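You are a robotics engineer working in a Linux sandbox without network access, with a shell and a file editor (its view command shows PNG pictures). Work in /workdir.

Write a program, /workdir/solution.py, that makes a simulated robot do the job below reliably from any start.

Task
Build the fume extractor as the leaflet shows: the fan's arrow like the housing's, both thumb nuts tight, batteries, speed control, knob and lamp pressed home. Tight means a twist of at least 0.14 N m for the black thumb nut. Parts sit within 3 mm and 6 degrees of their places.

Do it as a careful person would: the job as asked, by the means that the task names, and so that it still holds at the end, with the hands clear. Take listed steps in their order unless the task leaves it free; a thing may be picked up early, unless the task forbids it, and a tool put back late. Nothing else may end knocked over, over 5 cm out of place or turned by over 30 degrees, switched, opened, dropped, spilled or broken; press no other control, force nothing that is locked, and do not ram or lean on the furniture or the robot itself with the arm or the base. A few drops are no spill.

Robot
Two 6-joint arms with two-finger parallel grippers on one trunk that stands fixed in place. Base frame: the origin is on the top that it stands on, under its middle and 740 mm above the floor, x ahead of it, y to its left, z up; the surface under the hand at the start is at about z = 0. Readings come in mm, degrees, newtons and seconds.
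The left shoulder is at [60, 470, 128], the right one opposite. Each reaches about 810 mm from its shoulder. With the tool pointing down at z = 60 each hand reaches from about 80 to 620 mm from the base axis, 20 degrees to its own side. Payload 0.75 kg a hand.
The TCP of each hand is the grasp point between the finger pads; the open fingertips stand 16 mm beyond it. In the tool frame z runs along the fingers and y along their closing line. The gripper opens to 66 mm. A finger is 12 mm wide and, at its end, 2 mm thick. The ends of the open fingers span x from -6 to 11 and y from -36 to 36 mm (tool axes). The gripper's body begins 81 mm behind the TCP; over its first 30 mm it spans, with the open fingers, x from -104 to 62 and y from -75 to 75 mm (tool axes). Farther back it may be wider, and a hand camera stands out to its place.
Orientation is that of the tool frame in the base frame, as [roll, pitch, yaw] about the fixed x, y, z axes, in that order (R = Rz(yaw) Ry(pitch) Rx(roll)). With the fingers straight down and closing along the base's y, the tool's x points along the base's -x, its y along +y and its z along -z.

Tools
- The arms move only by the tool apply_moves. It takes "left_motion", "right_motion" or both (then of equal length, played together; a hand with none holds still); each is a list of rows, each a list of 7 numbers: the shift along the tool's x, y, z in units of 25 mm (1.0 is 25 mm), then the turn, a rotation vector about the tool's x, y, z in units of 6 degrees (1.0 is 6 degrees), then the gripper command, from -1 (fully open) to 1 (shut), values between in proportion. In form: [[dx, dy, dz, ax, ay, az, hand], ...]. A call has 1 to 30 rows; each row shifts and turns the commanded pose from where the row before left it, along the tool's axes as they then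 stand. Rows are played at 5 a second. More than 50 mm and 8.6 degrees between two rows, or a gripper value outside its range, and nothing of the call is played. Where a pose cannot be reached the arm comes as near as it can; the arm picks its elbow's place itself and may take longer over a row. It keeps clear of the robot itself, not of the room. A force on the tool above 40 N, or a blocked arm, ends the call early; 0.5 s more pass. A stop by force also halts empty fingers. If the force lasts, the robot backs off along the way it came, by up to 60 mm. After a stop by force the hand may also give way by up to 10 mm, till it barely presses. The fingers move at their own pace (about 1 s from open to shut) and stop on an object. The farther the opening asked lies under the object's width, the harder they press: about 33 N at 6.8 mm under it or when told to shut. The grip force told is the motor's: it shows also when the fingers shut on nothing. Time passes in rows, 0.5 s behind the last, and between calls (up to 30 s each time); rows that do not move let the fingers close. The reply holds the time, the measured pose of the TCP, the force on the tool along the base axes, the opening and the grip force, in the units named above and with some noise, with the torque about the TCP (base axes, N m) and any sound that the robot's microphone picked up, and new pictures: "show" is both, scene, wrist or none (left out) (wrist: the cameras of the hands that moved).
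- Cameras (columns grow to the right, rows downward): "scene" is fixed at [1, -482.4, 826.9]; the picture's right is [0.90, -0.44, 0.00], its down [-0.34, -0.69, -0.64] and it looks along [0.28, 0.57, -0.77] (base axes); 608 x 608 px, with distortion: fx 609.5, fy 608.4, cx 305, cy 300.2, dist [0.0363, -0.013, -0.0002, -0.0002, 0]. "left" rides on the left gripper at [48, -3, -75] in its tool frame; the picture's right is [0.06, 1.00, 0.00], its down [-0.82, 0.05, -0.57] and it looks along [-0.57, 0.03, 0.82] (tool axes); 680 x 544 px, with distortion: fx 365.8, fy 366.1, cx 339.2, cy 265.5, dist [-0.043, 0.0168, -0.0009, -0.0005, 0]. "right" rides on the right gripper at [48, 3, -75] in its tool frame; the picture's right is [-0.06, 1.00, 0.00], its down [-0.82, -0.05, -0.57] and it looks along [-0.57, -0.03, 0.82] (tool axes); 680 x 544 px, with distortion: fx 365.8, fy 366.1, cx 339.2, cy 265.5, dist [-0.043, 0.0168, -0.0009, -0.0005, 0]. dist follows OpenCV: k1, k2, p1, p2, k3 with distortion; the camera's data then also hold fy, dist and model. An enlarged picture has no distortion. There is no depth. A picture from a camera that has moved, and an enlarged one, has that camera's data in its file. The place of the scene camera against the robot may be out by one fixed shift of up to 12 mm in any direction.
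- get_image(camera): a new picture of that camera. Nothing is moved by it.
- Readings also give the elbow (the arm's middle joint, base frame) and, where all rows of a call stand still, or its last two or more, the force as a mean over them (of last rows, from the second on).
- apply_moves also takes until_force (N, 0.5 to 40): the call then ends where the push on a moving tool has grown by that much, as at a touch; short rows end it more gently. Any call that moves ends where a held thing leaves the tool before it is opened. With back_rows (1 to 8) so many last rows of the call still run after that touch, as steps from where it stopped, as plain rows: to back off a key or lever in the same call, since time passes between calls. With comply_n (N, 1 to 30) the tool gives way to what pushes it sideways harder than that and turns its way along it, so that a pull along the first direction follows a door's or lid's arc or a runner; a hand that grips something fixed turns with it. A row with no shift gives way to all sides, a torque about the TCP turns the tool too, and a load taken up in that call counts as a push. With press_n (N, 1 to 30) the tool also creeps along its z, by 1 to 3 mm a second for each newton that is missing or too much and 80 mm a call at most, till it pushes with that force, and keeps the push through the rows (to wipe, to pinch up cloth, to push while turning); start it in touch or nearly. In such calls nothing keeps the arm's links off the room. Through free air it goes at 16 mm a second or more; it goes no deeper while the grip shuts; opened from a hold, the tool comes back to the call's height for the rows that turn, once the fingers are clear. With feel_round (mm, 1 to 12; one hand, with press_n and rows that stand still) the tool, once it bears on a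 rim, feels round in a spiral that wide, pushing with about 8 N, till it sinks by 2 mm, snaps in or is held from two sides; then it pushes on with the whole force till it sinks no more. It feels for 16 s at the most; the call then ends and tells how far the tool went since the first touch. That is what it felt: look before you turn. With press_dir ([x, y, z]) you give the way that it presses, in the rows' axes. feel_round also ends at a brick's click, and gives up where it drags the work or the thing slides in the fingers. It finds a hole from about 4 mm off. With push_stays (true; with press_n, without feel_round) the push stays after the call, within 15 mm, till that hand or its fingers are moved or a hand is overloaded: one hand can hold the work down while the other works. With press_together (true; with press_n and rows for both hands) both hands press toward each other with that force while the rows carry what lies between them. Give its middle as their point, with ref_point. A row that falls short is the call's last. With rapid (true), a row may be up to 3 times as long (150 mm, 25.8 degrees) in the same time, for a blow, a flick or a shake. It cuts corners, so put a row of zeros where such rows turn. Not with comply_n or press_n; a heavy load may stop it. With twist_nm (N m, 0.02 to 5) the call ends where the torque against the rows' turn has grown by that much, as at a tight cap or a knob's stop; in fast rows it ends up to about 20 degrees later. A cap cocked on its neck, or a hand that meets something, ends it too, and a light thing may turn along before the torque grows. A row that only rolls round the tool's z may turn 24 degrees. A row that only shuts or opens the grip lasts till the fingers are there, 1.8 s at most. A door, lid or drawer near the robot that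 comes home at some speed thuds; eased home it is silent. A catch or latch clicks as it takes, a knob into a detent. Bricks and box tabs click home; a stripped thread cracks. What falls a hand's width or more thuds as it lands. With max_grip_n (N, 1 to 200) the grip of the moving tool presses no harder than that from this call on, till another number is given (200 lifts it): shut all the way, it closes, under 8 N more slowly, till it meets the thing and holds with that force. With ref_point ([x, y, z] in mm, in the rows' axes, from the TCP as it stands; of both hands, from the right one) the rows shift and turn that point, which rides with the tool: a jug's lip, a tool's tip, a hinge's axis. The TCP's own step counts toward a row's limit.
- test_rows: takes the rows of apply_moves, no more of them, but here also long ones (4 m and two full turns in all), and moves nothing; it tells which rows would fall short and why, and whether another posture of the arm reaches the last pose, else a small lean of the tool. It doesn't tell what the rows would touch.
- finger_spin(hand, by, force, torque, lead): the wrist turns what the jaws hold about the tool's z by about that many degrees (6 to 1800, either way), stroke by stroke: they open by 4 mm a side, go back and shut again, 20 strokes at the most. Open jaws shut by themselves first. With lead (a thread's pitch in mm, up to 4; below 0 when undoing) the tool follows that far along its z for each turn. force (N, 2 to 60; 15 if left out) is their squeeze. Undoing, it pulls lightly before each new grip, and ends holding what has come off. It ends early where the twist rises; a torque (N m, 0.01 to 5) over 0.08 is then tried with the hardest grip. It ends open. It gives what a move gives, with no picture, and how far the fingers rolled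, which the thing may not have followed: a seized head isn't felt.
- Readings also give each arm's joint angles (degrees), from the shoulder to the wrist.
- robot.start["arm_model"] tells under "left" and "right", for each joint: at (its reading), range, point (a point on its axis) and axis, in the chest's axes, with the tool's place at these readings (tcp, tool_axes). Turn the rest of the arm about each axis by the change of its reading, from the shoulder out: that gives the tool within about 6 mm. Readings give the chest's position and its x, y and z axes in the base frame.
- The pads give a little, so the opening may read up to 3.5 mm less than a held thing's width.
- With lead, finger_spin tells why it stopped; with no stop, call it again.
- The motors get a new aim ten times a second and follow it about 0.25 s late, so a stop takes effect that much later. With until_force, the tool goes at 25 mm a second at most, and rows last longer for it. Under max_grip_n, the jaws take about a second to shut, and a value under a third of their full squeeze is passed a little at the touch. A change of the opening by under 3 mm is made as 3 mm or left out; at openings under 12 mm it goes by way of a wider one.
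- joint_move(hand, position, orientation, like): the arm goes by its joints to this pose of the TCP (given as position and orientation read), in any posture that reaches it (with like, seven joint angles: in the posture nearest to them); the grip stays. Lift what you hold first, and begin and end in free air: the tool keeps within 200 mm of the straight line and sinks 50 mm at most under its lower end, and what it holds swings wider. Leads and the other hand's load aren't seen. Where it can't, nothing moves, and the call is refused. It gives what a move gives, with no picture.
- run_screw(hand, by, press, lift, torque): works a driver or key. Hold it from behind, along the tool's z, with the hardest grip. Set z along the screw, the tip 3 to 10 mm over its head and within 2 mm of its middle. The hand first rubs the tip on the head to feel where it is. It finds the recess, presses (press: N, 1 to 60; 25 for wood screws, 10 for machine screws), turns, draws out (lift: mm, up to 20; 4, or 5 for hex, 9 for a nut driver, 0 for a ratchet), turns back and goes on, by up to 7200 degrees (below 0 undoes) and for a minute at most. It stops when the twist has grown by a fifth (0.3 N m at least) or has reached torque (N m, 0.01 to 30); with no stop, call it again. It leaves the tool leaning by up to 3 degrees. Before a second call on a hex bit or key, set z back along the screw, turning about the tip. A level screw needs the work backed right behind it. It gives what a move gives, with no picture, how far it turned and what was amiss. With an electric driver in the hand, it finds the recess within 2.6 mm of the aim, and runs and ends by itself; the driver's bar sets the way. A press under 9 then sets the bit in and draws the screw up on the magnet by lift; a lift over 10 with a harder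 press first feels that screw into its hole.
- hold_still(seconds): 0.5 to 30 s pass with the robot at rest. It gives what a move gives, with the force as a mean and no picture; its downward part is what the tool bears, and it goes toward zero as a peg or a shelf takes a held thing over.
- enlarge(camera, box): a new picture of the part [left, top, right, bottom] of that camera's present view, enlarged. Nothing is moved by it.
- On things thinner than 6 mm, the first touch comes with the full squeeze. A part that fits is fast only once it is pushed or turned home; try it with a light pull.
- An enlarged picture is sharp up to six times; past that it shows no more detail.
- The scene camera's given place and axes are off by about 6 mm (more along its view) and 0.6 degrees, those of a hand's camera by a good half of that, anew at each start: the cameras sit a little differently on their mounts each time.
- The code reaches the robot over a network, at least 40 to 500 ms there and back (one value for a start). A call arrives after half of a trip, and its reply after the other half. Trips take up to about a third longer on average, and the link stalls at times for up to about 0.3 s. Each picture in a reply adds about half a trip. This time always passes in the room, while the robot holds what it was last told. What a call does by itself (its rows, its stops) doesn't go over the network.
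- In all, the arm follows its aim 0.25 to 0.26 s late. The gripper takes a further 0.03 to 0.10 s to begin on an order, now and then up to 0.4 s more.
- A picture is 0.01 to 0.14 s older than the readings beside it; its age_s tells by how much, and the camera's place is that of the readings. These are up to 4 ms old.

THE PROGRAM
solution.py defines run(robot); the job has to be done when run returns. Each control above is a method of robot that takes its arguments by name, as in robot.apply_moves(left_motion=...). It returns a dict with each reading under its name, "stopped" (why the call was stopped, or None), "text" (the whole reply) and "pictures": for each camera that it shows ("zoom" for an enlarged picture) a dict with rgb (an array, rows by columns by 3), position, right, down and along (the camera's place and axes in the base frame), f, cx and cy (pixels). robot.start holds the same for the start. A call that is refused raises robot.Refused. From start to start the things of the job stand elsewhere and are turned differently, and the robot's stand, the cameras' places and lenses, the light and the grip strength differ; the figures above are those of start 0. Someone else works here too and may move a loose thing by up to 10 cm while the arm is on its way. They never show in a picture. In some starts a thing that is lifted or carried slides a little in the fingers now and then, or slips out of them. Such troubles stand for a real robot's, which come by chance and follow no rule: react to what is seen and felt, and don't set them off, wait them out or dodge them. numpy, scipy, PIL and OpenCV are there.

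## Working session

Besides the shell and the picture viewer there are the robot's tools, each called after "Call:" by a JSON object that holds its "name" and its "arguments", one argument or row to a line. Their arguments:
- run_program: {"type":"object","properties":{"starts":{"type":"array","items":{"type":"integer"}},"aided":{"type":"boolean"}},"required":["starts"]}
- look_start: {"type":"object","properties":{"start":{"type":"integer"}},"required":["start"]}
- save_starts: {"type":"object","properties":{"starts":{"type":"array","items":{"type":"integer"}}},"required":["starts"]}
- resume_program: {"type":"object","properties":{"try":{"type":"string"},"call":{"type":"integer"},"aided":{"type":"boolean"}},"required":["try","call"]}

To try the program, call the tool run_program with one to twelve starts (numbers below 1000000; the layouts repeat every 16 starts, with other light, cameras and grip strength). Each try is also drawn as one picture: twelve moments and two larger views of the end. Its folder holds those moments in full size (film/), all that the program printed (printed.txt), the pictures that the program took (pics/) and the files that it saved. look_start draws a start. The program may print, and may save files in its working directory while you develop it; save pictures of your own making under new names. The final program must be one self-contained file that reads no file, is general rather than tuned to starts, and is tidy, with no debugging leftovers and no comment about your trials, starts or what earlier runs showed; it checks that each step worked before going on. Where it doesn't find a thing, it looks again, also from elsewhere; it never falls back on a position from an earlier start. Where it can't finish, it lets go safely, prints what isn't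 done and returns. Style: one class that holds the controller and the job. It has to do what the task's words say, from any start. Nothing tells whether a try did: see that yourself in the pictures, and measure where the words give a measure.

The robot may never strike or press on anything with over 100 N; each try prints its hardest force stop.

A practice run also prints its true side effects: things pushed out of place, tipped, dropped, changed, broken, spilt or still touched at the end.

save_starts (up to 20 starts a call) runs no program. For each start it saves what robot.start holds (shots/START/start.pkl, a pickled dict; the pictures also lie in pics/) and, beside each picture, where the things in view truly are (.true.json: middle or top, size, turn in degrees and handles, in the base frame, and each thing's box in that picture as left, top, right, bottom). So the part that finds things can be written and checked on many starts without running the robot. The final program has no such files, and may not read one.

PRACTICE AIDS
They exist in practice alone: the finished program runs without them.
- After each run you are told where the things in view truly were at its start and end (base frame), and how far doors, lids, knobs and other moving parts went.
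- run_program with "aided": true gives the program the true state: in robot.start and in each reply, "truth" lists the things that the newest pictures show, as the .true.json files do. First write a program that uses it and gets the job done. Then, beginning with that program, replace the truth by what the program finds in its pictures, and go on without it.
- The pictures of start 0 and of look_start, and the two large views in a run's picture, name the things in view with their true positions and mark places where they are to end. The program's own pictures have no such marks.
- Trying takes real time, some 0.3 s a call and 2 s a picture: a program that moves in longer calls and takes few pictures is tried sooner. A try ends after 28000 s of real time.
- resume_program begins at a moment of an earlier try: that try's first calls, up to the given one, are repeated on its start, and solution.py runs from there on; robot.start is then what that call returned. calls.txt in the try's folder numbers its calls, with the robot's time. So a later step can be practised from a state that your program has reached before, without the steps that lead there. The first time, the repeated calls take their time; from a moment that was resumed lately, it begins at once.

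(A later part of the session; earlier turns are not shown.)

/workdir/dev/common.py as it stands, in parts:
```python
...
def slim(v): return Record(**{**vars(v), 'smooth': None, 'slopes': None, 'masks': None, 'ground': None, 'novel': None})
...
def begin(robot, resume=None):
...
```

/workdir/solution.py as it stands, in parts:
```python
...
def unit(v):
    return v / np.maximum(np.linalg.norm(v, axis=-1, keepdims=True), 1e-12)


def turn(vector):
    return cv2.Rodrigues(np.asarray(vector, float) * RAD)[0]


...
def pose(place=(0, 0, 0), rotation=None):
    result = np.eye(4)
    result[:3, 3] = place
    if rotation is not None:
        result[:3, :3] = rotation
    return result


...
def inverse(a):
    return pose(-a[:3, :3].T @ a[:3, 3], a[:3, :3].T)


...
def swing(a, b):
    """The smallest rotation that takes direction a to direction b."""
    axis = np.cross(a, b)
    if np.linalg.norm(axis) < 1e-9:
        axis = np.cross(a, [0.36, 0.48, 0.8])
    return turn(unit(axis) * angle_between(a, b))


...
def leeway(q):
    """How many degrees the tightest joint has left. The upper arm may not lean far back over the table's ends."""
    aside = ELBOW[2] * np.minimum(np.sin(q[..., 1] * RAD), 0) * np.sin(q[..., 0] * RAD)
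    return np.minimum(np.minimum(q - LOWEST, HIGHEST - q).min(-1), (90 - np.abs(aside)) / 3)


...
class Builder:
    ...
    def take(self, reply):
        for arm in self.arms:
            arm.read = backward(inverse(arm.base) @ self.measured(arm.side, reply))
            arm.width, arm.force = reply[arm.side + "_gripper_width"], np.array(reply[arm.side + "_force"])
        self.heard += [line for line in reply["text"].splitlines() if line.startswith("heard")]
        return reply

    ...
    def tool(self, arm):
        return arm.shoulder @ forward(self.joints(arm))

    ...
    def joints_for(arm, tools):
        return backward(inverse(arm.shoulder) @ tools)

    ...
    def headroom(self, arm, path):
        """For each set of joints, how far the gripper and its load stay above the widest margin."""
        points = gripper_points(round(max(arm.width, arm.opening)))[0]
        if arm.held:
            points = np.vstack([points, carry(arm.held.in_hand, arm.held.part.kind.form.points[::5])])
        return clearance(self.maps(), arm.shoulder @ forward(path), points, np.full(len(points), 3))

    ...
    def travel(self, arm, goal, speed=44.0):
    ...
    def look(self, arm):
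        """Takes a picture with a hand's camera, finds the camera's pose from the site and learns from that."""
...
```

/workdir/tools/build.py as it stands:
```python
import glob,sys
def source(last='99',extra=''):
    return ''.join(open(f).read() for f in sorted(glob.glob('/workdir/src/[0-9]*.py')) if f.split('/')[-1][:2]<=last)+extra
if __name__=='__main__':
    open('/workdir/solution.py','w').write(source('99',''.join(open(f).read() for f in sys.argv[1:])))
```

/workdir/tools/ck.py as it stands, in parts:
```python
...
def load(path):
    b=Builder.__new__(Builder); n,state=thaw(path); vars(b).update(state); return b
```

View /workdir/pics/m.png

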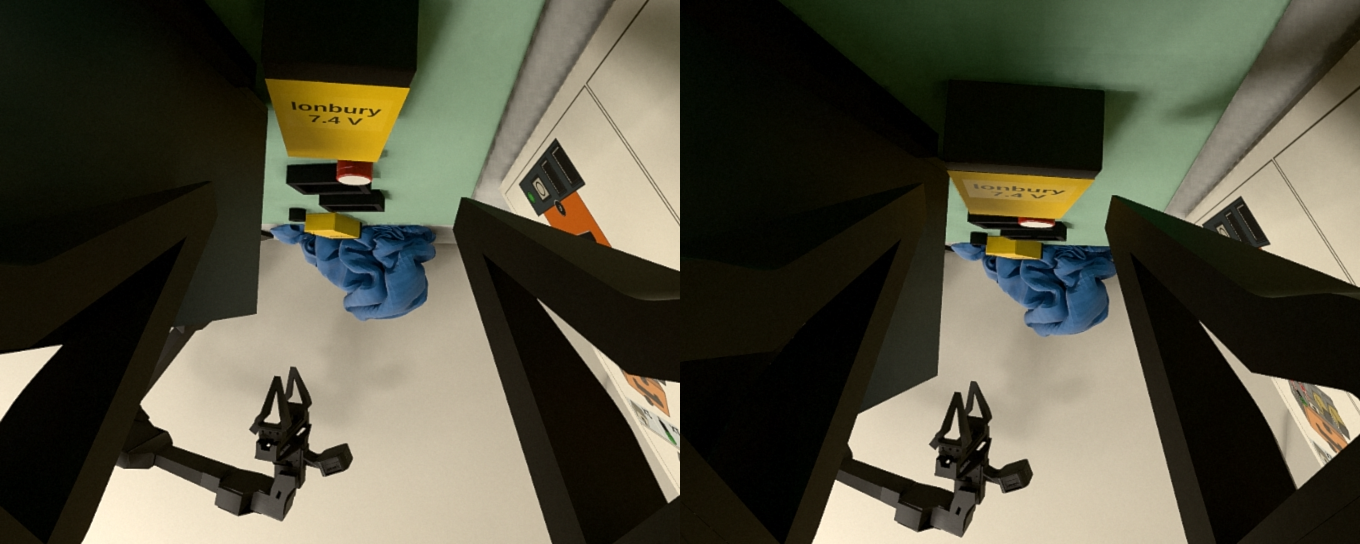

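```bash
cd /workdir && cat tools/plantest.py; cat tools/truth.py; python3 - <<'E'
import json,glob,collections
T=collections.defaultdict(list)
for s in range(16):
    seen={}
    for f in glob.glob(f'/workdir/shots/{s}/**/*.true.json',recursive=True):
        d=json.load(open(f))
        if s==0 and not seen: print(str(d)[:600])
        break
E
```

```text
exec(open('/workdir/tools/findtest.py').read().split("if __name__")[0])
def builder(s,fresh=False):
    views,arms=load(s);b=Builder.__new__(Builder);b.random=np.random.default_rng(0);b.arms=arms;b.cached_maps=(None,None);b.parts=[]
    b.housing=np.eye(4);b.site=SITE
    site=inverse(arms[0].shoulder@inverse(arms[0].base))
    stands = [(inverse(site)[:3, 3], 60, 700)] + [(arm.shoulder[:3, 3], 110, 190) for arm in arms]
    b.furniture = [lathe([(radius, 0), (radius, top)], "black", *place[:2]) for place, radius, top in stands]
    b.furniture += [box(205 + 15 * i, 400, -330, 330, 0, 30 * (i + 1), "white") for i in range(10)]+[box(-100, 200, -640, BOARD.y0 - 30, 0, 90, "blue")]
    b.ground=np.where(heights_at(height_maps(b.furniture), 1, SEARCH_GRID) == 0, ground_level(SEARCH_GRID), np.nan)
    f=f'/tmp/parts{s}.pkl'
    if fresh or not os.path.exists(f):
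        b.examine=lambda part:print('[ex',part.kind.name,end='] ') or True;b.inventory(views)
        p=b.parts[0]
        if p.pose is not None: p.pose=arrow_turn(views_of(views,FAN,carry(p.pose,FAN.middle),b.bodies(p),3),FAN,p.pose,b.bodies(p))[0]
        pickle.dump([p.pose for p in b.parts],open(f,'wb'))
    b.parts=[Record(kind=k,pose=p,fitted=False,origin=None) for (k,_),p in zip(STEPS,pickle.load(open(f,'rb')))]
    return b
if __name__=='__main__':
  for s in map(int,sys.argv[1:]):
    t0=time.time();print(s,end=': ');b=builder(s,True);T=truth(s)
    for p in b.parts:
        if p.pose is None: print('MISSING',p.kind.name,end=' ');continue
        m=carry(p.pose,p.kind.middle);d,tl=min([(np.linalg.norm(m-c),t['tilt']) for k,c,t in T if k is p.kind]+[(999,0)])
        tilt=angle_between(p.pose[:3,2],Z)
        if d<999 and (d>2 or abs(tilt-tl)>5) and p.kind not in (FAN,GRILLE) or 2<d<999 and p.kind is FAN: print(f'{p.kind.name} d{d:.1f} t{tilt:.0f}/{tl}',end=' ')
    print(round(time.time()-t0),'s')
import json,pickle,sys
def things(s):
    T={}
    for c in ['scene','left','right']:
        for t in json.load(open(f'/workdir/shots/{s}/pics/000_{c}.true.json'))['things']:
            k=(t['name'],tuple(t.get('centre',t.get('top',[]))))
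            if k not in T: T[k]=t
    return [T[k] for k in sorted(T)]
if __name__=='__main__':
    for s in range(int(sys.argv[1]),int(sys.argv[2])):
        d=pickle.load(open(f'/workdir/shots/{s}/start.pkl','rb'))
        print('---',s,d['pictures']['scene']['position'])
        for t in things(s):
            if any(w in t['name'] for w in ['fleece','pleated','carbon','grille','board']): continue
            print(' ',t['name'].split()[-1],[int(v) for v in t['centre']],t.get('yaw'),t.get('tilt'),end=';')
        print()
{'time_s': 0.0, 'things': [{'name': 'intake grille', 'centre': [278.0, 377.0, 59.0], 'size': [4.0, 80.0, 94.0], 'yaw': -90.0, 'tilt': 0, 'foot_top_z': [12.0, 106.0], 'box': [213, 167, 256, 209]}, {'name': 'fleece filter', 'centre': [278.0, 332.0, 59.0], 'size': [8.0, 80.0, 94.0], 'yaw': -90.0, 'tilt': 0, 'foot_top_z': [12.0, 106.0], 'box': [222, 180, 265, 224]}, {'name': 'pleated filter', 'centre': [278.0, 284.0, 59.0], 'size': [16.0, 80.0, 94.0], 'yaw': -90.0, 'tilt': 0, 'foot_top_z': [12.0, 106.0], 'box': [231, 197, 277, 242]}, {'name': 'carbon filter', 'centre': [278.0, 232.0, 59.0], 'size'
```

```bash
cd /workdir && python3 tools/truth.py 0 16 | cut -c1-520
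```

```text
--- 0 [   1.  -482.4  826.9]
  nut [190, -22, 8] 100.0 22;  nut [292, -301, 14] 22.0 0;  fan [278, 174, 52] -90.0 0;  housing [306, 22, 67] -90.0 0;  lid [419, 277, 30] 78.0 0;  lamp [220, -297, 16] -55.0 87;  battery [227, -242, 18] 76.0 90;  battery [387, 151, 18] 177.0 90;  control [152, -149, 13] -21.0 90;  knob [350, -95, 16] 16.0 0;
--- 1 [-103.7  482.2  839. ]
  nut [270, -142, 14] -26.0 0;  nut [410, -237, 14] 123.0 0;  fan [153, 283, 40] -124.0 0;  housing [306, 22, 67] -90.0 0;  lid [403, 257, 30] -90.0 0;  lamp [402, -295, 16] -173.0 87;  battery [218, -302, 18] 95.0 90;  battery [476, -58, 20] 153.0 92;  control [207, -215, 21] -76.0 90;  knob [415, -79, 16] -25.0 0;
--- 2 [  70.9   25.8 1036.6]
  nut [269, -186, 14] -105.0 0;  nut [421, -295, 14] -18.0 0;  fan [165, 135, 40] 156.0 0;  housing [306, 22, 67] -90.0 0;  lid [403, 257, 30] -90.0 0;  lamp [208, -118, 16] -163.0 87;  battery [367, -247, 18] -154.0 90;  battery [439, 62, 18] 129.0 90;  control [431, -231, 21] -88.0 90;  knob [490, -116, 10] 99.0 88;
--- 3 [ -50.8 -422.8  900.2]
  nut [246, -164, 14] 91.0 0;  nut [379, -238, 14] 142.0 0;  fan [147, 65, 40] -52.0 0;  housing [306, 22, 67] -90.0 0;  lid [403, 257, 30] -90.0 0;  lamp [225, -218, 16] -165.0 87;  battery [342, -333, 18] 165.0 90;  battery [470, -9, 18] -11.0 90;  control [138, -134, 13] -61.0 90;  knob [457, -139, 16] -133.0 0;
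--- 4 [121.1 825.1 511.7]
  nut [209, -157, 14] 21.0 0;  nut [378, -305, 14] 83.0 0;  fan [125, 178, 13] -5.0 90;  housing [306, 22, 67] -90.0 0;  lid [403, 257, 30] -90.0 0;  lamp [320, -337, 16] 30.0 87;  battery [157, -113, 10] 93.0 90;  battery [451, 87, 18] 5.0 90;  control [129, -42, 13] 102.0 90;  knob [452, -33, 16] 31.0 0;
--- 5 [  44.2    9.9 1100. ]
  nut [203, -262, 14] 129.0 0;  nut [280, -112, 14] 32.0 0;  t-shirt [351, -477, 44] None None;  fan [153, 159, 40] 134.0 0;  housing [306, 22, 67] -90.0 0;  lid [403, 257, 30] -90.0 0;  lamp [199, -122, 16] -147.0 105;  battery [189, -196, 17] -180.0 83;  battery [425, -45, 18] -118.0 90;  control [281, -316, 21] 43.0 90;  knob [411, 88, 16] 29.0 0;
--- 6 [ -61.   215.7 1351. ]
  nut [292, -188, 14] 115.0 0;  nut [362, -282, 14] 46.0 0;  fan [169, 198, 40] 2.0 0;  housing [306, 22, 67] -90.0 0;  lid [403, 257, 30] -90.0 0;  lamp [155, -136, 8] 150.0 87;  battery [145, -76, 10] -100.0 90;  battery [428, 121, 18] -12.0 90;  control [180, -222, 17] -44.0 101;  knob [460, -174, 16] -98.0 0;
--- 7 [-242.7  425.9  876.6]
  nut [126, -161, 6] 33.0 0;  nut [226, -285, 14] -66.0 0;  t-shirt [351, -477, 44] None None;  fan [147, 198, 13] 97.0 90;  housing [306, 22, 67] -90.0 0;  lid [403, 257, 30] -90.0 0;  lamp [213, -230, 16] -132.0 87;  battery [335, -313, 18] 105.0 90;  battery [419, -21, 18] -110.0 90;  control [282, -169, 21] 89.0 90;  knob [407, -101, 16] 118.0 0;
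--- 8 [-497.3 1136.2 1092. ]
  nut [308, -212, 14] 79.0 0;  nut [425, -237, 14] 20.0 0;  fan [184, 125, 40] 1.0 0;  housing [306, 22, 67] -90.0 0;  lid [403, 257, 30] -90.0 0;  lamp [200, -20, 16] 160.0 87;  battery [285, -319, 18] 2.0 90;  battery [295, -123, 18] -158.0 90;  control [382, -262, 21] 144.0 90;  knob [500, -180, 10] 87.0 88;
--- 9 [ -92.4  188.6 1363.1]
  nut [275, -299, 14] -61.0 0;  nut [311, -233, 14] -114.0 0;  fan [149, 282, 40] 89.0 0;  housing [306, 22, 67] -90.0 0;  lid [442, 259, 30] 84.0 0;  lamp [410, -290, 16] -85.0 87;  battery [237, -98, 18] 179.0 90;  battery [417, 76, 18] 97.0 90;  control [349, -338, 21] 116.0 90;  knob [459, -65, 16] 166.0 0;
--- 10 [-131.  -416.5  950. ]
  nut [205, -142, 14] 25.0 0;  nut [323, -350, 14] 6.0 0;  t-shirt [351, -477, 44] None None;  fan [205, 338, 48] 173.0 0;  housing [306, 22, 67] -90.0 0;  lid [416, 294, 30] -177.0 0;  lamp [206, -288, 16] -80.0 86;  battery [159, -161, 10] 6.0 90;  battery [484, -84, 17] 0.0 84;  control [66, -194, 13] 27.0 90;  knob [410, 138, 16] 130.0 0;
--- 11 [-116.4 -464.4  928.1]
  nut [191, -186, 10] -125.0 47;  nut [444, -242, 14] -104.0 0;  t-shirt [351, -477, 44] None None;  fan [200, 155, 48] 179.0 0;  housing [306, 22, 67] -90.0 0;  lid [422, 274, 30] -91.0 0;  lamp [139, -266, 8] -10.0 87;  battery [373, -238, 18] 169.0 90;  battery [417, 100, 18] 42.0 90;  control [311, -289, 21] -58.0 90;  knob [429, -129, 16] -36.0 0;
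--- 12 [  57.9 -105.  1018.9]
  nut [205, -150, 14] 148.0 0;  nut [253, -251, 14] -132.0 0;  fan [135, 7, 13] -122.0 90;  housing [306, 22, 67] -90.0 0;  lid [403, 257, 30] -90.0 0;  lamp [247, -137, 16] -115.0 87;  battery [402, -264, 18] 67.0 90;  battery [439, 125, 18] 175.0 90;  control [63, -136, 13] 56.0 90;  knob [444, -186, 16] 102.0 0;
--- 13 [ -15.4 -416.9  882.8]
  nut [200, -42, 14] 127.0 0;  nut [233, -241, 14] -69.0 0;  fan [278, 174, 52] -90.0 0;  housing [306, 22, 67] -90.0 0;  lid [403, 257, 30] -90.0 0;  lamp [274, -310, 16] -174.0 87;  battery [220, -101, 18] -173.0 90;  battery [422, -35, 18] -129.0 90;  control [447, -261, 21] 5.0 90;  knob [468, -98, 16] 0.0 0;
--- 14 [  91.4 -141.  1053.1]
  nut [96, -9, 6] -46.0 0;  nut [372, -268, 14] 111.0 0;  fan [178, 326, 40] 1.0 0;  housing [306, 22, 67] -90.0 0;  lid [403, 257, 30] -90.0 0;  leaflet [608, 32, 133] -90.0 0;  lamp [237, -223, 16] 152.0 87;  battery [339, -338, 18] -118.0 90;  battery [451, -60, 18] 7.0 90;  knob [436, -156, 16] 72.0 0;
--- 15 [  97.8 -554.7  883.9]
  nut [306, -282, 14] -4.0 0;  nut [374, -348, 14] -114.0 0;  fan [169, 135, 40] 159.0 0;  housing [306, -28, 67] -90.0 0;  lid [403, 239, 30] 15.0 0;  lamp [265, -279, 16] 165.0 87;  battery [428, -262, 18] -92.0 90;  battery [465, -54, 18] -57.0 90;  control [293, -378, 21] 126.0 90;  knob [336, -214, 16] -65.0 0;
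```

```bash
cd /workdir && cp solution.py keep/solution018.py && cp -r src keep/src018 && cat > dev/peek.py <<'E'

def run(robot):
    b = begin(robot, '/workdir/runs/018_start23/ck46.pkl')
    b.take(robot.start); L, R = b.arms; R.aim = None
    def snap(name, r): cv2.imwrite(name + '.png', np.asarray(r['rgb'])[..., ::-1]); pickle.dump({k: v for k, v in r.items()}, open(name + '.pkl', 'wb'))
    pickle.dump(b.tool(L), open('tool.pkl', 'wb'))
    for i, (eye, target) in enumerate([((110, -210, 170), (60, 40, 70)), ((-60, -130, 220), (50, 55, 90))]):
        best = None
        for roll in range(0, 360, 15):
            cam = pose(eye, swing(Z, unit(np.subtract(target, eye))) @ turn(Z * roll)); q = b.joints_for(R, cam @ inverse(R.mount))
            if b.headroom(R, q[None])[0] > 0 and (best is None or leeway(q) > leeway(best)): best = q
        print(best, leeway(best))
        b.travel(R, best); v = b.look(R); cv2.imwrite(f'v{i}.png', v.rgb[..., ::-1]); pickle.dump(slim(v), open(f'v{i}.pkl', 'wb'))
    snap('scene', robot.get_image(camera='scene')['pictures']['scene'])
E
python3 tools/build.py dev/common.py dev/peek.py; grep -n "^5[3-7] \|^5[3-7]:" runs/018_start23/calls.txt | cut -c1-100 | head; head -3 runs/018_start23/calls.txt | cut -c1-200
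```

```text
53:53 153.1 s apply_moves
54:54 154.1 s apply_moves
55:55 155.2 s apply_moves
56:56 156.2 s joint_move
57:57 157.5 s apply_moves
1 1.7 s joint_move
2 4.2 s apply_moves
3 5.3 s joint_move
```

Call:
{"name": "resume_program", "arguments": {
  "try": "018_start23",
  "call": 55
}}

```text
start 23: the program ran to its end; ended at 170 s after 6 calls; force stops 0; side effects: extractor housing is still touched; picture: runs/019_start23/film.png
truly, at the start (base frame, mm): intake grille middle [278.0, 377.0, 59.0], turned -90.0 degrees; fleece filter middle [278.0, 332.0, 59.0], turned -90.0 degrees; pleated filter middle [278.0, 284.0, 59.0], turned -90.0 degrees; carbon filter middle [278.0, 232.0, 59.0], turned -90.0 degrees; extractor fan middle [147.0, 198.0, 13.0], turned 97.0 degrees; intake grille middle [393.0, 377.0, 59.0], turned -90.0 degrees; extractor lid middle [403.0, 257.0, 30.0], turned -90.0 degrees; black thumb nut middle [226.0, -285.0, 14.0], turned -66.0 degrees; slide-in battery middle [419.0, -21.0, 18.0], turned -110.0 degrees; black thumb nut middle [126.0, -161.0, 6.0], turned 33.0 degrees; slide-in battery middle [335.0, -313.0, 18.0], turned 105.0 degrees; speed control middle [282.0, -169.0, 21.0], turned 89.0 degrees; speed knob middle [407.0, -101.0, 16.0], turned 118.0 degrees; pilot lamp middle [214.0, -230.0, 16.0], turned -132.0 degrees; extractor housing middle [306.0, 22.0, 67.0], turned -90.0 degrees; extractor work board middle [338.0, 32.0, 13.0], turned -90.0 degrees
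truly, at the end (base frame, mm): intake grille middle [278.0, 377.0, 59.0], turned -90.0 degrees; fleece filter middle [278.0, 332.0, 59.0], turned -90.0 degrees; pleated filter middle [278.0, 284.0, 59.0], turned -90.0 degrees; carbon filter middle [278.0, 232.0, 59.0], turned -90.0 degrees; extractor fan middle [147.0, 198.0, 13.0], turned 97.0 degrees; intake grille middle [393.0, 377.0, 59.0], turned -90.0 degrees; extractor lid middle [403.0, 257.0, 30.0], turned -90.0 degrees; slide-in battery middle [419.0, -21.0, 18.0], turned -99.0 degrees; black thumb nut middle [126.0, -161.0, 6.0], turned 33.0 degrees; slide-in battery middle [335.0, -313.0, 18.0], turned 94.0 degrees; speed control middle [282.0, -169.0, 21.0], turned 89.0 degrees; speed knob middle [407.0, -101.0, 16.0], turned 118.0 degrees; pilot lamp middle [214.0, -230.0, 16.0], turned -132.0 degrees; extractor work board middle [338.0, 32.0, 13.0], turned -90.0 degrees; extractor housing middle [306.0, 22.0, 67.0], turned -90.0 degrees; leaflet middle [592.0, 13.0, 133.0], turned -90.0 degrees
[ 35.89  20.22  88.01  34.31  55.47 -93.12] 30.0
[  76.6    12.51  119.05 -113.36   51.44    1.53] 30.0
```

```bash
cd /workdir && wc -l src/*.py && ls runs | tail -20
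```

```text
    80 src/10_maths.py
   129 src/20_solids.py
   207 src/30_models.py
   225 src/40_vision.py
   272 src/45_finding.py
   140 src/50_arm.py
    48 src/55_room.py
   236 src/60_motion.py
   153 src/70_looking.py
    82 src/75_inventory.py
    90 src/80_planning.py
   124 src/85_handling.py
    89 src/86_sliding.py
   154 src/87_fitting.py
   123 src/90_job.py
     4 src/99_end.py
  2156 total
015_start6
015_start8
016_start0
016_start11
016_start14
016_start3
016_start4
017_start1
017_start10
017_start2
017_start4
017_start6
017_start9
018_start16
018_start19
018_start21
018_start23
018_start24
018_start27
019_start23
```

```bash
cd /workdir && cat src/50_arm.py src/55_room.py src/60_motion.py
```

```text
# ---------------------------------------------------------------- the arm
# Joint vectors have six angles. At zero the arm points straight up; poses are given from the shoulder.

ELBOW, FOREARM, HAND = np.array([59.5, 0.0, 300.0]), 300.0, 199.7
LOWEST, HIGHEST = np.array([-120.0, -85, 18, -150, 18, -169]), np.array([120.0, 66, 165, 150, 122, 169])


def about(axis, angles):
    """Rotations about the x, y or z axis (0, 1 or 2) for an array of angles."""
    result = np.zeros(np.shape(angles) + (3, 3))
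    a, b = (axis + 1) % 3, (axis + 2) % 3
    result[..., axis, axis] = 1
    result[..., a, a] = result[..., b, b] = np.cos(angles * RAD)
    result[..., b, a] = np.sin(angles * RAD)
    result[..., a, b] = -result[..., b, a]
    return result


def links(q):
    """The places of the elbow and the wrist, and the tool's pose."""
    upper = about(2, q[..., 0]) @ about(1, q[..., 1])
    lower = upper @ about(1, q[..., 2])
    elbow = upper @ ELBOW
    wrist = elbow + FOREARM * lower[..., 2]
    tool = np.zeros(q.shape[:-1] + (4, 4))
    tool[..., :3, :3] = lower @ about(2, q[..., 3]) @ about(1, q[..., 4]) @ about(2, q[..., 5])
    tool[..., :3, 3], tool[..., 3, 3] = wrist + HAND * tool[..., :3, 2], 1
    return elbow, wrist, tool


def forward(q):
    return links(np.asarray(q, float))[2]


def backward(tool):
    """The joints for tool poses, with the elbow up; out of reach, the arm is stretched toward them."""
    wrist = tool[..., :3, 3] - HAND * tool[..., :3, 2]
    upper, slant = np.linalg.norm(ELBOW), np.arctan2(ELBOW[0], ELBOW[2])
    bend = np.arccos(np.clip(((wrist ** 2).sum(-1) - upper ** 2 - FOREARM ** 2) / (2 * upper * FOREARM), -1, 1))
    lean = (np.arctan2(np.hypot(wrist[..., 0], wrist[..., 1]), wrist[..., 2])
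            - np.arctan2(FOREARM * np.sin(bend), upper + FOREARM * np.cos(bend)))
    heading = np.arctan2(wrist[..., 1], wrist[..., 0])
    rest = np.swapaxes(about(2, heading / RAD) @ about(1, (lean + bend) / RAD), -1, -2) @ tool[..., :3, :3]
    return np.stack([heading, lean - slant, bend + slant, np.arctan2(rest[..., 1, 2], rest[..., 0, 2]),
                     np.arccos(np.clip(rest[..., 2, 2], -1, 1)), np.arctan2(rest[..., 2, 1], -rest[..., 2, 0])],
                    -1) / RAD


def leeway(q):
    """How many degrees the tightest joint has left. The upper arm may not lean far back over the table's ends."""
    aside = ELBOW[2] * np.minimum(np.sin(q[..., 1] * RAD), 0) * np.sin(q[..., 0] * RAD)
    return np.minimum(np.minimum(q - LOWEST, HIGHEST - q).min(-1), (90 - np.abs(aside)) / 3)


def differences(a, b, pivots):
    """The steps that nudge each of the poses b onto the poses a."""
    change = a @ np.linalg.inv(b)
    shifts = np.einsum("nij,nj->ni", change[:, :3, :3], pivots) + change[:, :3, 3] - pivots
    return np.c_[shifts, Rotation.from_matrix(change[:, :3, :3]).as_rotvec() / RAD]


def jacobian(shoulder, q, pivot):
    """The nudge of the tool about a pivot for one degree of each joint."""
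    tools = shoulder @ forward(q + 0.01 * np.eye(6))
    return differences(tools, (shoulder @ forward(q))[None], np.tile(pivot, (6, 1))).T / 0.01


def rows_between(tools, grip):
    """The rows for apply_moves that lead from each tool pose to the next; long steps are divided."""
    gaps = differences(tools[1:], tools[:-1], tools[:-1, :3, 3])
    counts = 1 + np.linalg.norm(gaps.reshape(-1, 2, 3), axis=2) // [49.5, 8.5]
    tools = np.array([nudged(tool, gap * share) for tool, gap, count in zip(tools, gaps, counts.max(1))
                      for share in np.arange(count) / count] + [tools[-1]])
    steps = np.linalg.inv(tools[:-1]) @ tools[1:]
    turns = Rotation.from_matrix(steps[:, :3, :3]).as_rotvec() / RAD
    return np.c_[steps[:, :3, 3] / 25, turns / 6, np.full(len(steps), grip)].round(7).tolist()


def paced(path, speed, turning=7.5):
    """Points along a dense joint path, one for each row, at up to speed mm a row and easing in and out."""
    tools = forward(path)
    steps = differences(tools[1:], tools[:-1], tools[:-1, :3, 3])
    need = np.maximum(np.linalg.norm(steps[:, :3], axis=1) / speed, np.linalg.norm(steps[:, 3:], axis=1) / turning)
    need = np.r_[0, np.cumsum(np.maximum(need, np.abs(np.diff(path, axis=0)).max(1) / 9) + 1e-9)]
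    count = int(np.ceil(need[-1] + 1.4)) if need[-1] > 1 else 1
    rates = np.minimum(1, np.minimum(np.arange(count) + 1, 0.8 * (count - np.arange(count)) - 0.3) / 1.6)
    marks = np.cumsum(rates) / rates.sum() * need[-1]
    return np.stack([np.interp(marks, need, path[:, joint]) for joint in range(6)], 1)


# A calibration holds nudges of the shoulder and of the camera's mount, and for each joint the error of its
# reading: a fixed part, a part that follows the load, and the play in the way that it last turned.
CALIBRATION_SPREAD = np.array([[20, 20, 0.6, 0.1, 0.1, 1], [2.5, 2.5, 2.5, 0.35, 0.35, 0.35], [1, 1, 1, 3, 1.5, 3],
                               [0.01, 0.4, 0.4, 0.4, 0.4, 0.01], [0.05, 0.05, 0.05, 0.2, 0.2, 0.1]])
SLACK_SPREAD = np.array([0.04, 0.05, 0.06, 0.12, 0.1, 0.1])


def loads(q):
    """For each joint, a figure for the weight that it bears, about zero in the middle of the work area."""
    elbow, wrist, tool = links(q)
    forearm = (wrist - elbow) / FOREARM
    hang = np.cross(Z, tool[..., :3, 2])
    out = np.hypot(forearm[..., 0], forearm[..., 1])
    return np.stack([0 * out, np.hypot(wrist[..., 0], wrist[..., 1]) / 300 - 1.3, out - 0.9,
                     (hang * forearm).sum(-1), (hang * unit(np.cross(forearm, tool[..., :3, 2]))).sum(-1), 0 * out], -1)


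def reading_error(calibration, q, way):
    return calibration[2] + calibration[3] * loads(q) + calibration[4] * way


def camera_poses(arm, calibration, q, way):
    return (nudged(arm.rough_shoulder, calibration[0]) @ forward(q + reading_error(calibration, q, way))
            @ nudged(arm.rough_mount, calibration[1]))


def calibrate(arm):
    """Fits an arm's calibration to all its sightings of the site; what the last one leaves over is slack."""
    q, way, cameras, pivots, whiteners = (np.array([getattr(s, key) for s in arm.sightings])
                                          for key in ("q", "way", "camera", "pivot", "whitener"))

    def misses(calibration):
        steps = differences(cameras, camera_poses(arm, calibration, q, way), pivots)
        return np.einsum("nij,nj->ni", whiteners, steps)

    values = arm.calibration / CALIBRATION_SPREAD
    for _ in range(3):
        now = misses(values * CALIBRATION_SPREAD)
        trust = 1 / np.sqrt(1 + (now ** 2).sum(1, keepdims=True) / 40)
        slopes = np.stack([((now - misses((values + step) * CALIBRATION_SPREAD)) * trust).ravel() / 1e-3
                           for step in 1e-3 * np.eye(values.size).reshape(-1, *values.shape)], 1)
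        values = values + np.linalg.solve(slopes.T @ slopes + np.eye(values.size),
                                          slopes.T @ (now * trust).ravel() - values.ravel()).reshape(values.shape)
    arm.calibration = values * CALIBRATION_SPREAD
    arm.shoulder = nudged(arm.rough_shoulder, arm.calibration[0])
    arm.mount = nudged(arm.rough_mount, arm.calibration[1])
    last = arm.sightings[-1]
    arm.slack = SLACK_SPREAD ** 2 * ((last.whitener @ last.jacobian).T @ misses(arm.calibration)[-1])


# ---------------------------------------------------------------- room to move

MAP_ORIGIN, MAP_SIZE = np.array([-560.0, -720.0]), np.array([960, 1440])
MARGINS, HEADROOM = (1, 2, 6, 12), np.array([0.5, 2.0, 4.0, 10.0])


def height_maps(pieces):
    """The heights of the pieces on a grid of 1 mm, widened by each of the margins. Walls are kept farther off
    at work than on the way, so that there is always a way out."""
    heights = np.zeros(MAP_SIZE[::-1], np.float32)
    for piece in sorted(pieces, key=lambda p: p.corners[:, 2].max()):
        outline = np.round(hull(piece.corners[:, :2] - MAP_ORIGIN) * 16).astype(np.int32)
        cv2.fillConvexPoly(heights, outline, float(piece.corners[:, 2].max()), shift=4)
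    walls = heights * (heights > 400)

    def widened(layer, by):
        return cv2.dilate(layer, cv2.getStructuringElement(cv2.MORPH_ELLIPSE, (2 * by + 1,) * 2))
    return np.stack([np.maximum(widened(heights - walls, m), widened(walls, 10 * (m < 12))) for m in MARGINS])


def heights_at(maps, classes, points):
    cells = np.clip(np.round(points[..., :2] - MAP_ORIGIN), 0, MAP_SIZE - 1).astype(np.int32)
    return maps[classes, cells[..., 1], cells[..., 0]]


def clearance(maps, tools, points, classes):
    """For each tool pose, how far the lowest of the points that ride with it stays above its margin."""
    result = np.zeros(len(tools))
    for start in range(0, len(tools), 2000):
        some = tools[start:start + 2000].astype(np.float32)
        placed = np.swapaxes(some[:, :3, :3] @ points.T.astype(np.float32) + some[:, :3, 3:], 1, 2)
        result[start:start + 2000] = (placed[..., 2] - heights_at(maps, classes, placed) - HEADROOM[classes]).min(1)
    return result


def raised(q, by, count=8):
    """A path that lifts the tool: straight up where the arm reaches, else from the shoulder."""
    path = backward(np.array([shifted(forward(q), Z * height) for height in np.linspace(0, by, count)]))
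    if leeway(path).min() >= min(0, leeway(q) - 1e-6):
        return path
    return np.linspace(q, q - np.eye(6)[1] * by / np.linalg.norm(forward(q)[:2, 3]) / RAD, count)


def spiral(attempt):
    """The small sideways offset for an attempt at a seat; the first two have none."""
    return turn(Z * 137.5 * attempt) @ X * 0.5 * np.sqrt(max(attempt - 1, 0))


# ---------------------------------------------------------------- the controller and the job

OPEN, MOVE_COST = 66.0, 40.0
# A joint stops short of its aim by a sag and, in the way that it turns, by its friction; both grow with its load.
LAG = np.array([[0, -0.9, -0.45, 0, -0.04, 0], [0.31, 0.55, 0.38, 0.13, 0.1, 0.3]]).T
LAG_PER_LOAD = np.array([[0, -0.93, -0.6, -0.48, -0.28, 0], [0, 0.43, 0, 0, 0, 0]]).T
LAG_SCATTER = np.array([0.09, 0.11, 0.18, 0.1, 0.18, 0.17])
STIFFNESS = np.array([50.0, 200, 200, 55, 100, 15])
STROKE, TURNING_GRIP, TWIST, NUT_GRIP = 108.0, 26.0, 0.17, np.array([3.5, 0.0, 15.5])
PARK = np.array([0.0, -38, 118, 0, 100, 0])
WORK_AREA = np.array([(x, y, 15.0) for x in range(-300, 191, 25) for y in range(-410, 411, 25)])
UNSEEN = box(-330, 200, -420, 420, 0, 105, "black")


class Trouble(Exception):
    """A step did not go as planned."""


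class Lost(Trouble):
    """A part is not where it was taken to be."""

    def __init__(self, text, part):
        super().__init__(text)
        self.part = part


class Builder:
    """Builds the fume extractor. All poses are in the site frame, as the hands' cameras measure it."""

    def __init__(self, robot):
        self.robot = robot
        self.random = np.random.default_rng(0)
        self.arms = [self.make_arm(side, robot.start) for side in ("left", "right")]
        self.parts, self.furniture, self.heard = [], [], []
        self.housing, self.site = np.eye(4), site_shape(np.eye(4))
        self.ground, self.cached_maps = None, (None, None)
        self.take(robot.start)

    # ------------------------------------------------------------ readings

    @staticmethod
    def measured(side, reply):
        return pose(reply[side + "_position"],
                    Rotation.from_euler("xyz", reply[side + "_orientation"], degrees=True).as_matrix())

    def make_arm(self, side, start):
        base = pose(np.add(start["chest position"], start["arm_model"][side]["point"][1]))
        lens = make_view(start["pictures"][side])
        mount = inverse(self.measured(side, start)) @ lens.at
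        return Record(side=side, base=base, rough_shoulder=base, shoulder=base, rough_mount=mount, mount=mount,
                      calibration=np.zeros_like(CALIBRATION_SPREAD), sightings=[], slack=np.zeros(6), way=np.zeros(6),
                      aim=None, opening=OPEN, held=None, lag=LAG.copy(), lens=lens,
                      doubt=np.tile(np.diag([0.12, 0.08]) ** 2, (6, 1, 1)))

    def take(self, reply):
        for arm in self.arms:
            arm.read = backward(inverse(arm.base) @ self.measured(arm.side, reply))
            arm.width, arm.force = reply[arm.side + "_gripper_width"], np.array(reply[arm.side + "_force"])
        self.heard += [line for line in reply["text"].splitlines() if line.startswith("heard")]
        return reply

    @staticmethod
    def joints(arm):
        return arm.read + reading_error(arm.calibration, arm.read, arm.way) + arm.slack

    def tool(self, arm):
        return arm.shoulder @ forward(self.joints(arm))

    @staticmethod
    def joints_for(arm, tools):
        return backward(inverse(arm.shoulder) @ tools)

    # ------------------------------------------------------------ moving

    def regain_aim(self, arm):
        """Rows count from the commanded pose; where that is not known, this sets it to where the arm is."""
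        if arm.aim is None:
            arm.aim = arm.read + self.lag(arm, arm.read, 0)
            tool = arm.base @ forward(arm.aim)
            angles = Rotation.from_matrix(tool[:3, :3]).as_euler("xyz", degrees=True)
            self.take(self.robot.joint_move(hand=arm.side, position=tool[:3, 3].tolist(), orientation=angles.tolist(),
                                            like=self.reply_angles(arm)))

    @staticmethod
    def reply_angles(arm):
        signs = [-1, 1, 1, -1, 1, -1] if arm.side == "left" else 1
        return np.insert(arm.read * signs, 2, 0).tolist()

    def send(self, arm, aims, **options):
        """Plays one row for each set of joint aims."""
        self.regain_aim(arm)
        rows = rows_between(forward(np.vstack([arm.aim, aims])), 1 - 2 * arm.opening / OPEN)
        for start in range(0, len(rows), 30):
            reply = self.take(self.robot.apply_moves(**{arm.side + "_motion": rows[start:start + 30]}, **options))
            if reply["stopped"]:
                break
        exact = not (reply["stopped"] or "press_n" in options or "out of reach" in reply["text"])
        arm.aim = aims[-1] if exact else None
        if arm.held and (arm.width < max(arm.held.width - 5, 1.5) or "left the tool" in (reply["stopped"] or "")):
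            part = self.give_up_load(arm)
            raise Lost(f"the {part.kind.name} slipped out of the fingers", part)
        return reply

    def give_up_load(self, arm):
        part = arm.held.part
        part.pose, arm.held = self.tool(arm) @ arm.held.in_hand, None
        return part

    @staticmethod
    def lag(arm, q, push):
        sag, friction = (arm.lag + LAG_PER_LOAD * loads(q)[:, None]).T
        return sag + push * np.maximum(friction, 0.06)

    def follow(self, arm, path, still=1, learn=True, press=None, **options):
        """Leads the joints along a path, with each motor's aim set ahead by its lag. Press is a wrench for the
        tool to exert at each point of the path."""
        self.regain_aim(arm)
        start = anchor = self.joints(arm)
        push, aims = np.zeros(6), []
        for i, q in enumerate(path):
            moving = np.abs(q - anchor) > 0.015
            push, anchor = np.where(moving, np.sign(q - anchor), push), np.where(moving, q, anchor)
            arm.way = np.where(push != 0, push, arm.way)
            aims.append(q - reading_error(arm.calibration, q, arm.way) - arm.slack + self.lag(arm, q, push))
            if press is not None:
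                slopes = jacobian(arm.shoulder, q, carry(arm.shoulder @ forward(q), PAD))
                aims[-1] += (press[i] * np.repeat([1e-3 / RAD, 1], 3)) @ slopes / STIFFNESS / RAD
        reply = self.send(arm, np.array(aims + aims[-1:] * still), **options)
        if learn and press is None and arm.aim is not None:
            self.learn_lag(arm, push, np.abs(path[-1] - start))
        return reply

    def learn_lag(self, arm, push, travel):
        """A Kalman filter tracks each joint's sag and friction."""
        drift = min(0.1, 0.012 + 0.002 * travel[:5].sum())
        surprise = np.clip(arm.aim - arm.read - self.lag(arm, arm.read, push), -0.5, 0.5)
        for joint in range(6):
            doubt = arm.doubt[joint] + np.diag([drift, 0.4 * drift]) ** 2
            if push[joint]:
                effect = np.array([1.0, push[joint]])
                gain = doubt @ effect / (effect @ doubt @ effect + LAG_SCATTER[joint] ** 2)
                arm.lag[joint] += gain * surprise[joint]
                doubt = doubt - np.outer(gain, effect @ doubt)
            arm.doubt[joint] = doubt
        arm.lag = np.clip(arm.lag, LAG - [0.8, 0.25], LAG + [0.8, 0.4])

    def glide(self, arm, goal, speed=20.0, start=None, **options):
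        """Moves the tool along a straight line."""
        start = self.tool(arm) if start is None else start
        step = difference(goal, start)
        path = self.joints_for(arm, np.array([nudged(start, step * share) for share in np.linspace(0, 1, 25)]))
        if leeway(path).min() < -5:
            raise Trouble("a straight move is out of reach")
        return self.follow(arm, paced(path, speed), **options)

    def settle(self, arm, goal, point=None, within=0.5, tries=5):
        """Corrects the tool's pose till a point that rides with it is within so many mm of its place. Where that
        goes slowly, the commanded pose has drifted, and is set anew."""
        point = goal[:3, 3] if point is None else point
        for attempt in range(tries + 1):
            miss = difference(self.tool(arm), goal, point)
            size = np.linalg.norm(miss * [1, 1, 0.5, 0.8, 0.8, 0.5])
            if size < within or attempt == tries:
                return size
            if attempt == 2 and size > 1.6:
                arm.aim, arm.lag[:, 0] = None, LAG[:, 0]
            self.glide(arm, goal, 10.0, still=0)

    def set_opening(self, arm, opening, **options):
        self.regain_aim(arm)
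        arm.opening = float(np.clip(opening, 0, OPEN))
        return self.send(arm, arm.aim[None], **options)

    def maps(self, without=None, seats=()):
        """Height maps of all that stands on the table but for one part, and of what is to be in some seats."""
        things = [(part.kind, part.pose) for part in self.parts if part is not without and part.pose is not None]
        things += [(kind, self.housing @ pose(place)) for kind, place in seats]
        key = [len(self.furniture), self.housing.round(1).tobytes()] + [where.round(2).tobytes() for _, where in things]
        if key != self.cached_maps[0]:
            pieces = [moved(piece, where) for kind, where in things for piece in kind.form.pieces]
            self.cached_maps = (key, height_maps([*self.site.pieces, *self.furniture, *pieces]))
        return self.cached_maps[1]

    def headroom(self, arm, path):
        """For each set of joints, how far the gripper and its load stay above the widest margin."""
        points = gripper_points(round(max(arm.width, arm.opening)))[0]
        if arm.held:
            points = np.vstack([points, carry(arm.held.in_hand, arm.held.part.kind.form.points[::5])])
        return clearance(self.maps(), arm.shoulder @ forward(path), points, np.full(len(points), 3))

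    def route(self, arm, start, goal):
        """A free way between two sets of joints: up as far as needed and across, by a detour if need be; and down.
        An arm that stands too close to a wall may begin by moving away from it."""
        def free(*stops):
            path = np.vstack([np.linspace(a, b, 12 + int(np.abs(a - b).max() / 2)) for a, b in zip(stops, stops[1:])])
            clear = self.headroom(arm, path) >= 0
            return path if clear[clear[:8].argmax():].all() else None

        ups, downs = ([path for path in (raised(q, by) for by in (0, 15, 30, 50, 75, 105, 140, 190, 250))
                       if leeway(path[-1]) > min(-6, leeway(q) - 1) and self.headroom(arm, path[-1:])[0] >= 0]
                      for q in (start, goal))
        ups = ups or [raised(start, 75)]
        pairs = sorted(itertools.product(range(len(ups)), range(len(downs))), key=lambda p: sum(p) + max(p) / 9)
        middle = (start + goal) / 2
        detours = self.random.uniform([middle[0] - 35, -15, 45, -35, 65, -100],
                                      [middle[0] + 35, 30, 105, 35, 110, 100], (60, 6))
        detours = sorted(detours[(self.headroom(arm, detours) > 10) & (leeway(detours) > 0)],
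                         key=lambda q: np.linalg.norm(q - middle))
        for via in [[]] + [[q] for q in detours]:
            for i, j in pairs[::-len(pairs) // 5] if via and pairs else pairs:
                across = free(ups[i][-1], *via, downs[j][-1])
                if across is not None:
                    return np.vstack([ups[i], across]), downs[j][::-1]
        raise Trouble("there is no free way for the arm")

    def travel(self, arm, goal, speed=44.0):
        if arm.aim is not None and np.abs(arm.aim - arm.read - self.lag(arm, arm.read, 0)).max() > 2.5:
            arm.aim = None
        self.regain_aim(arm)
        start = self.joints(arm)
        if np.abs(goal - start).max() > 25:
            arm.slack = np.zeros(6)
        for path, pace in zip(self.route(arm, start, goal), (speed, 18.0)):
            if np.abs(path[-1] - path[0]).max() > 0.01 and self.follow(arm, paced(path, pace))["stopped"]:
                raise Trouble("the arm was stopped on its way")

    def parked(self, arm):
        return np.abs(self.joints(arm) - PARK)[:3].max() < 8

    def use(self, arm):
        """Makes room for an arm by parking the other one."""
        for other in self.arms:
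            if other is not arm and not self.parked(other):
                self.travel(other, PARK)
        return arm
```

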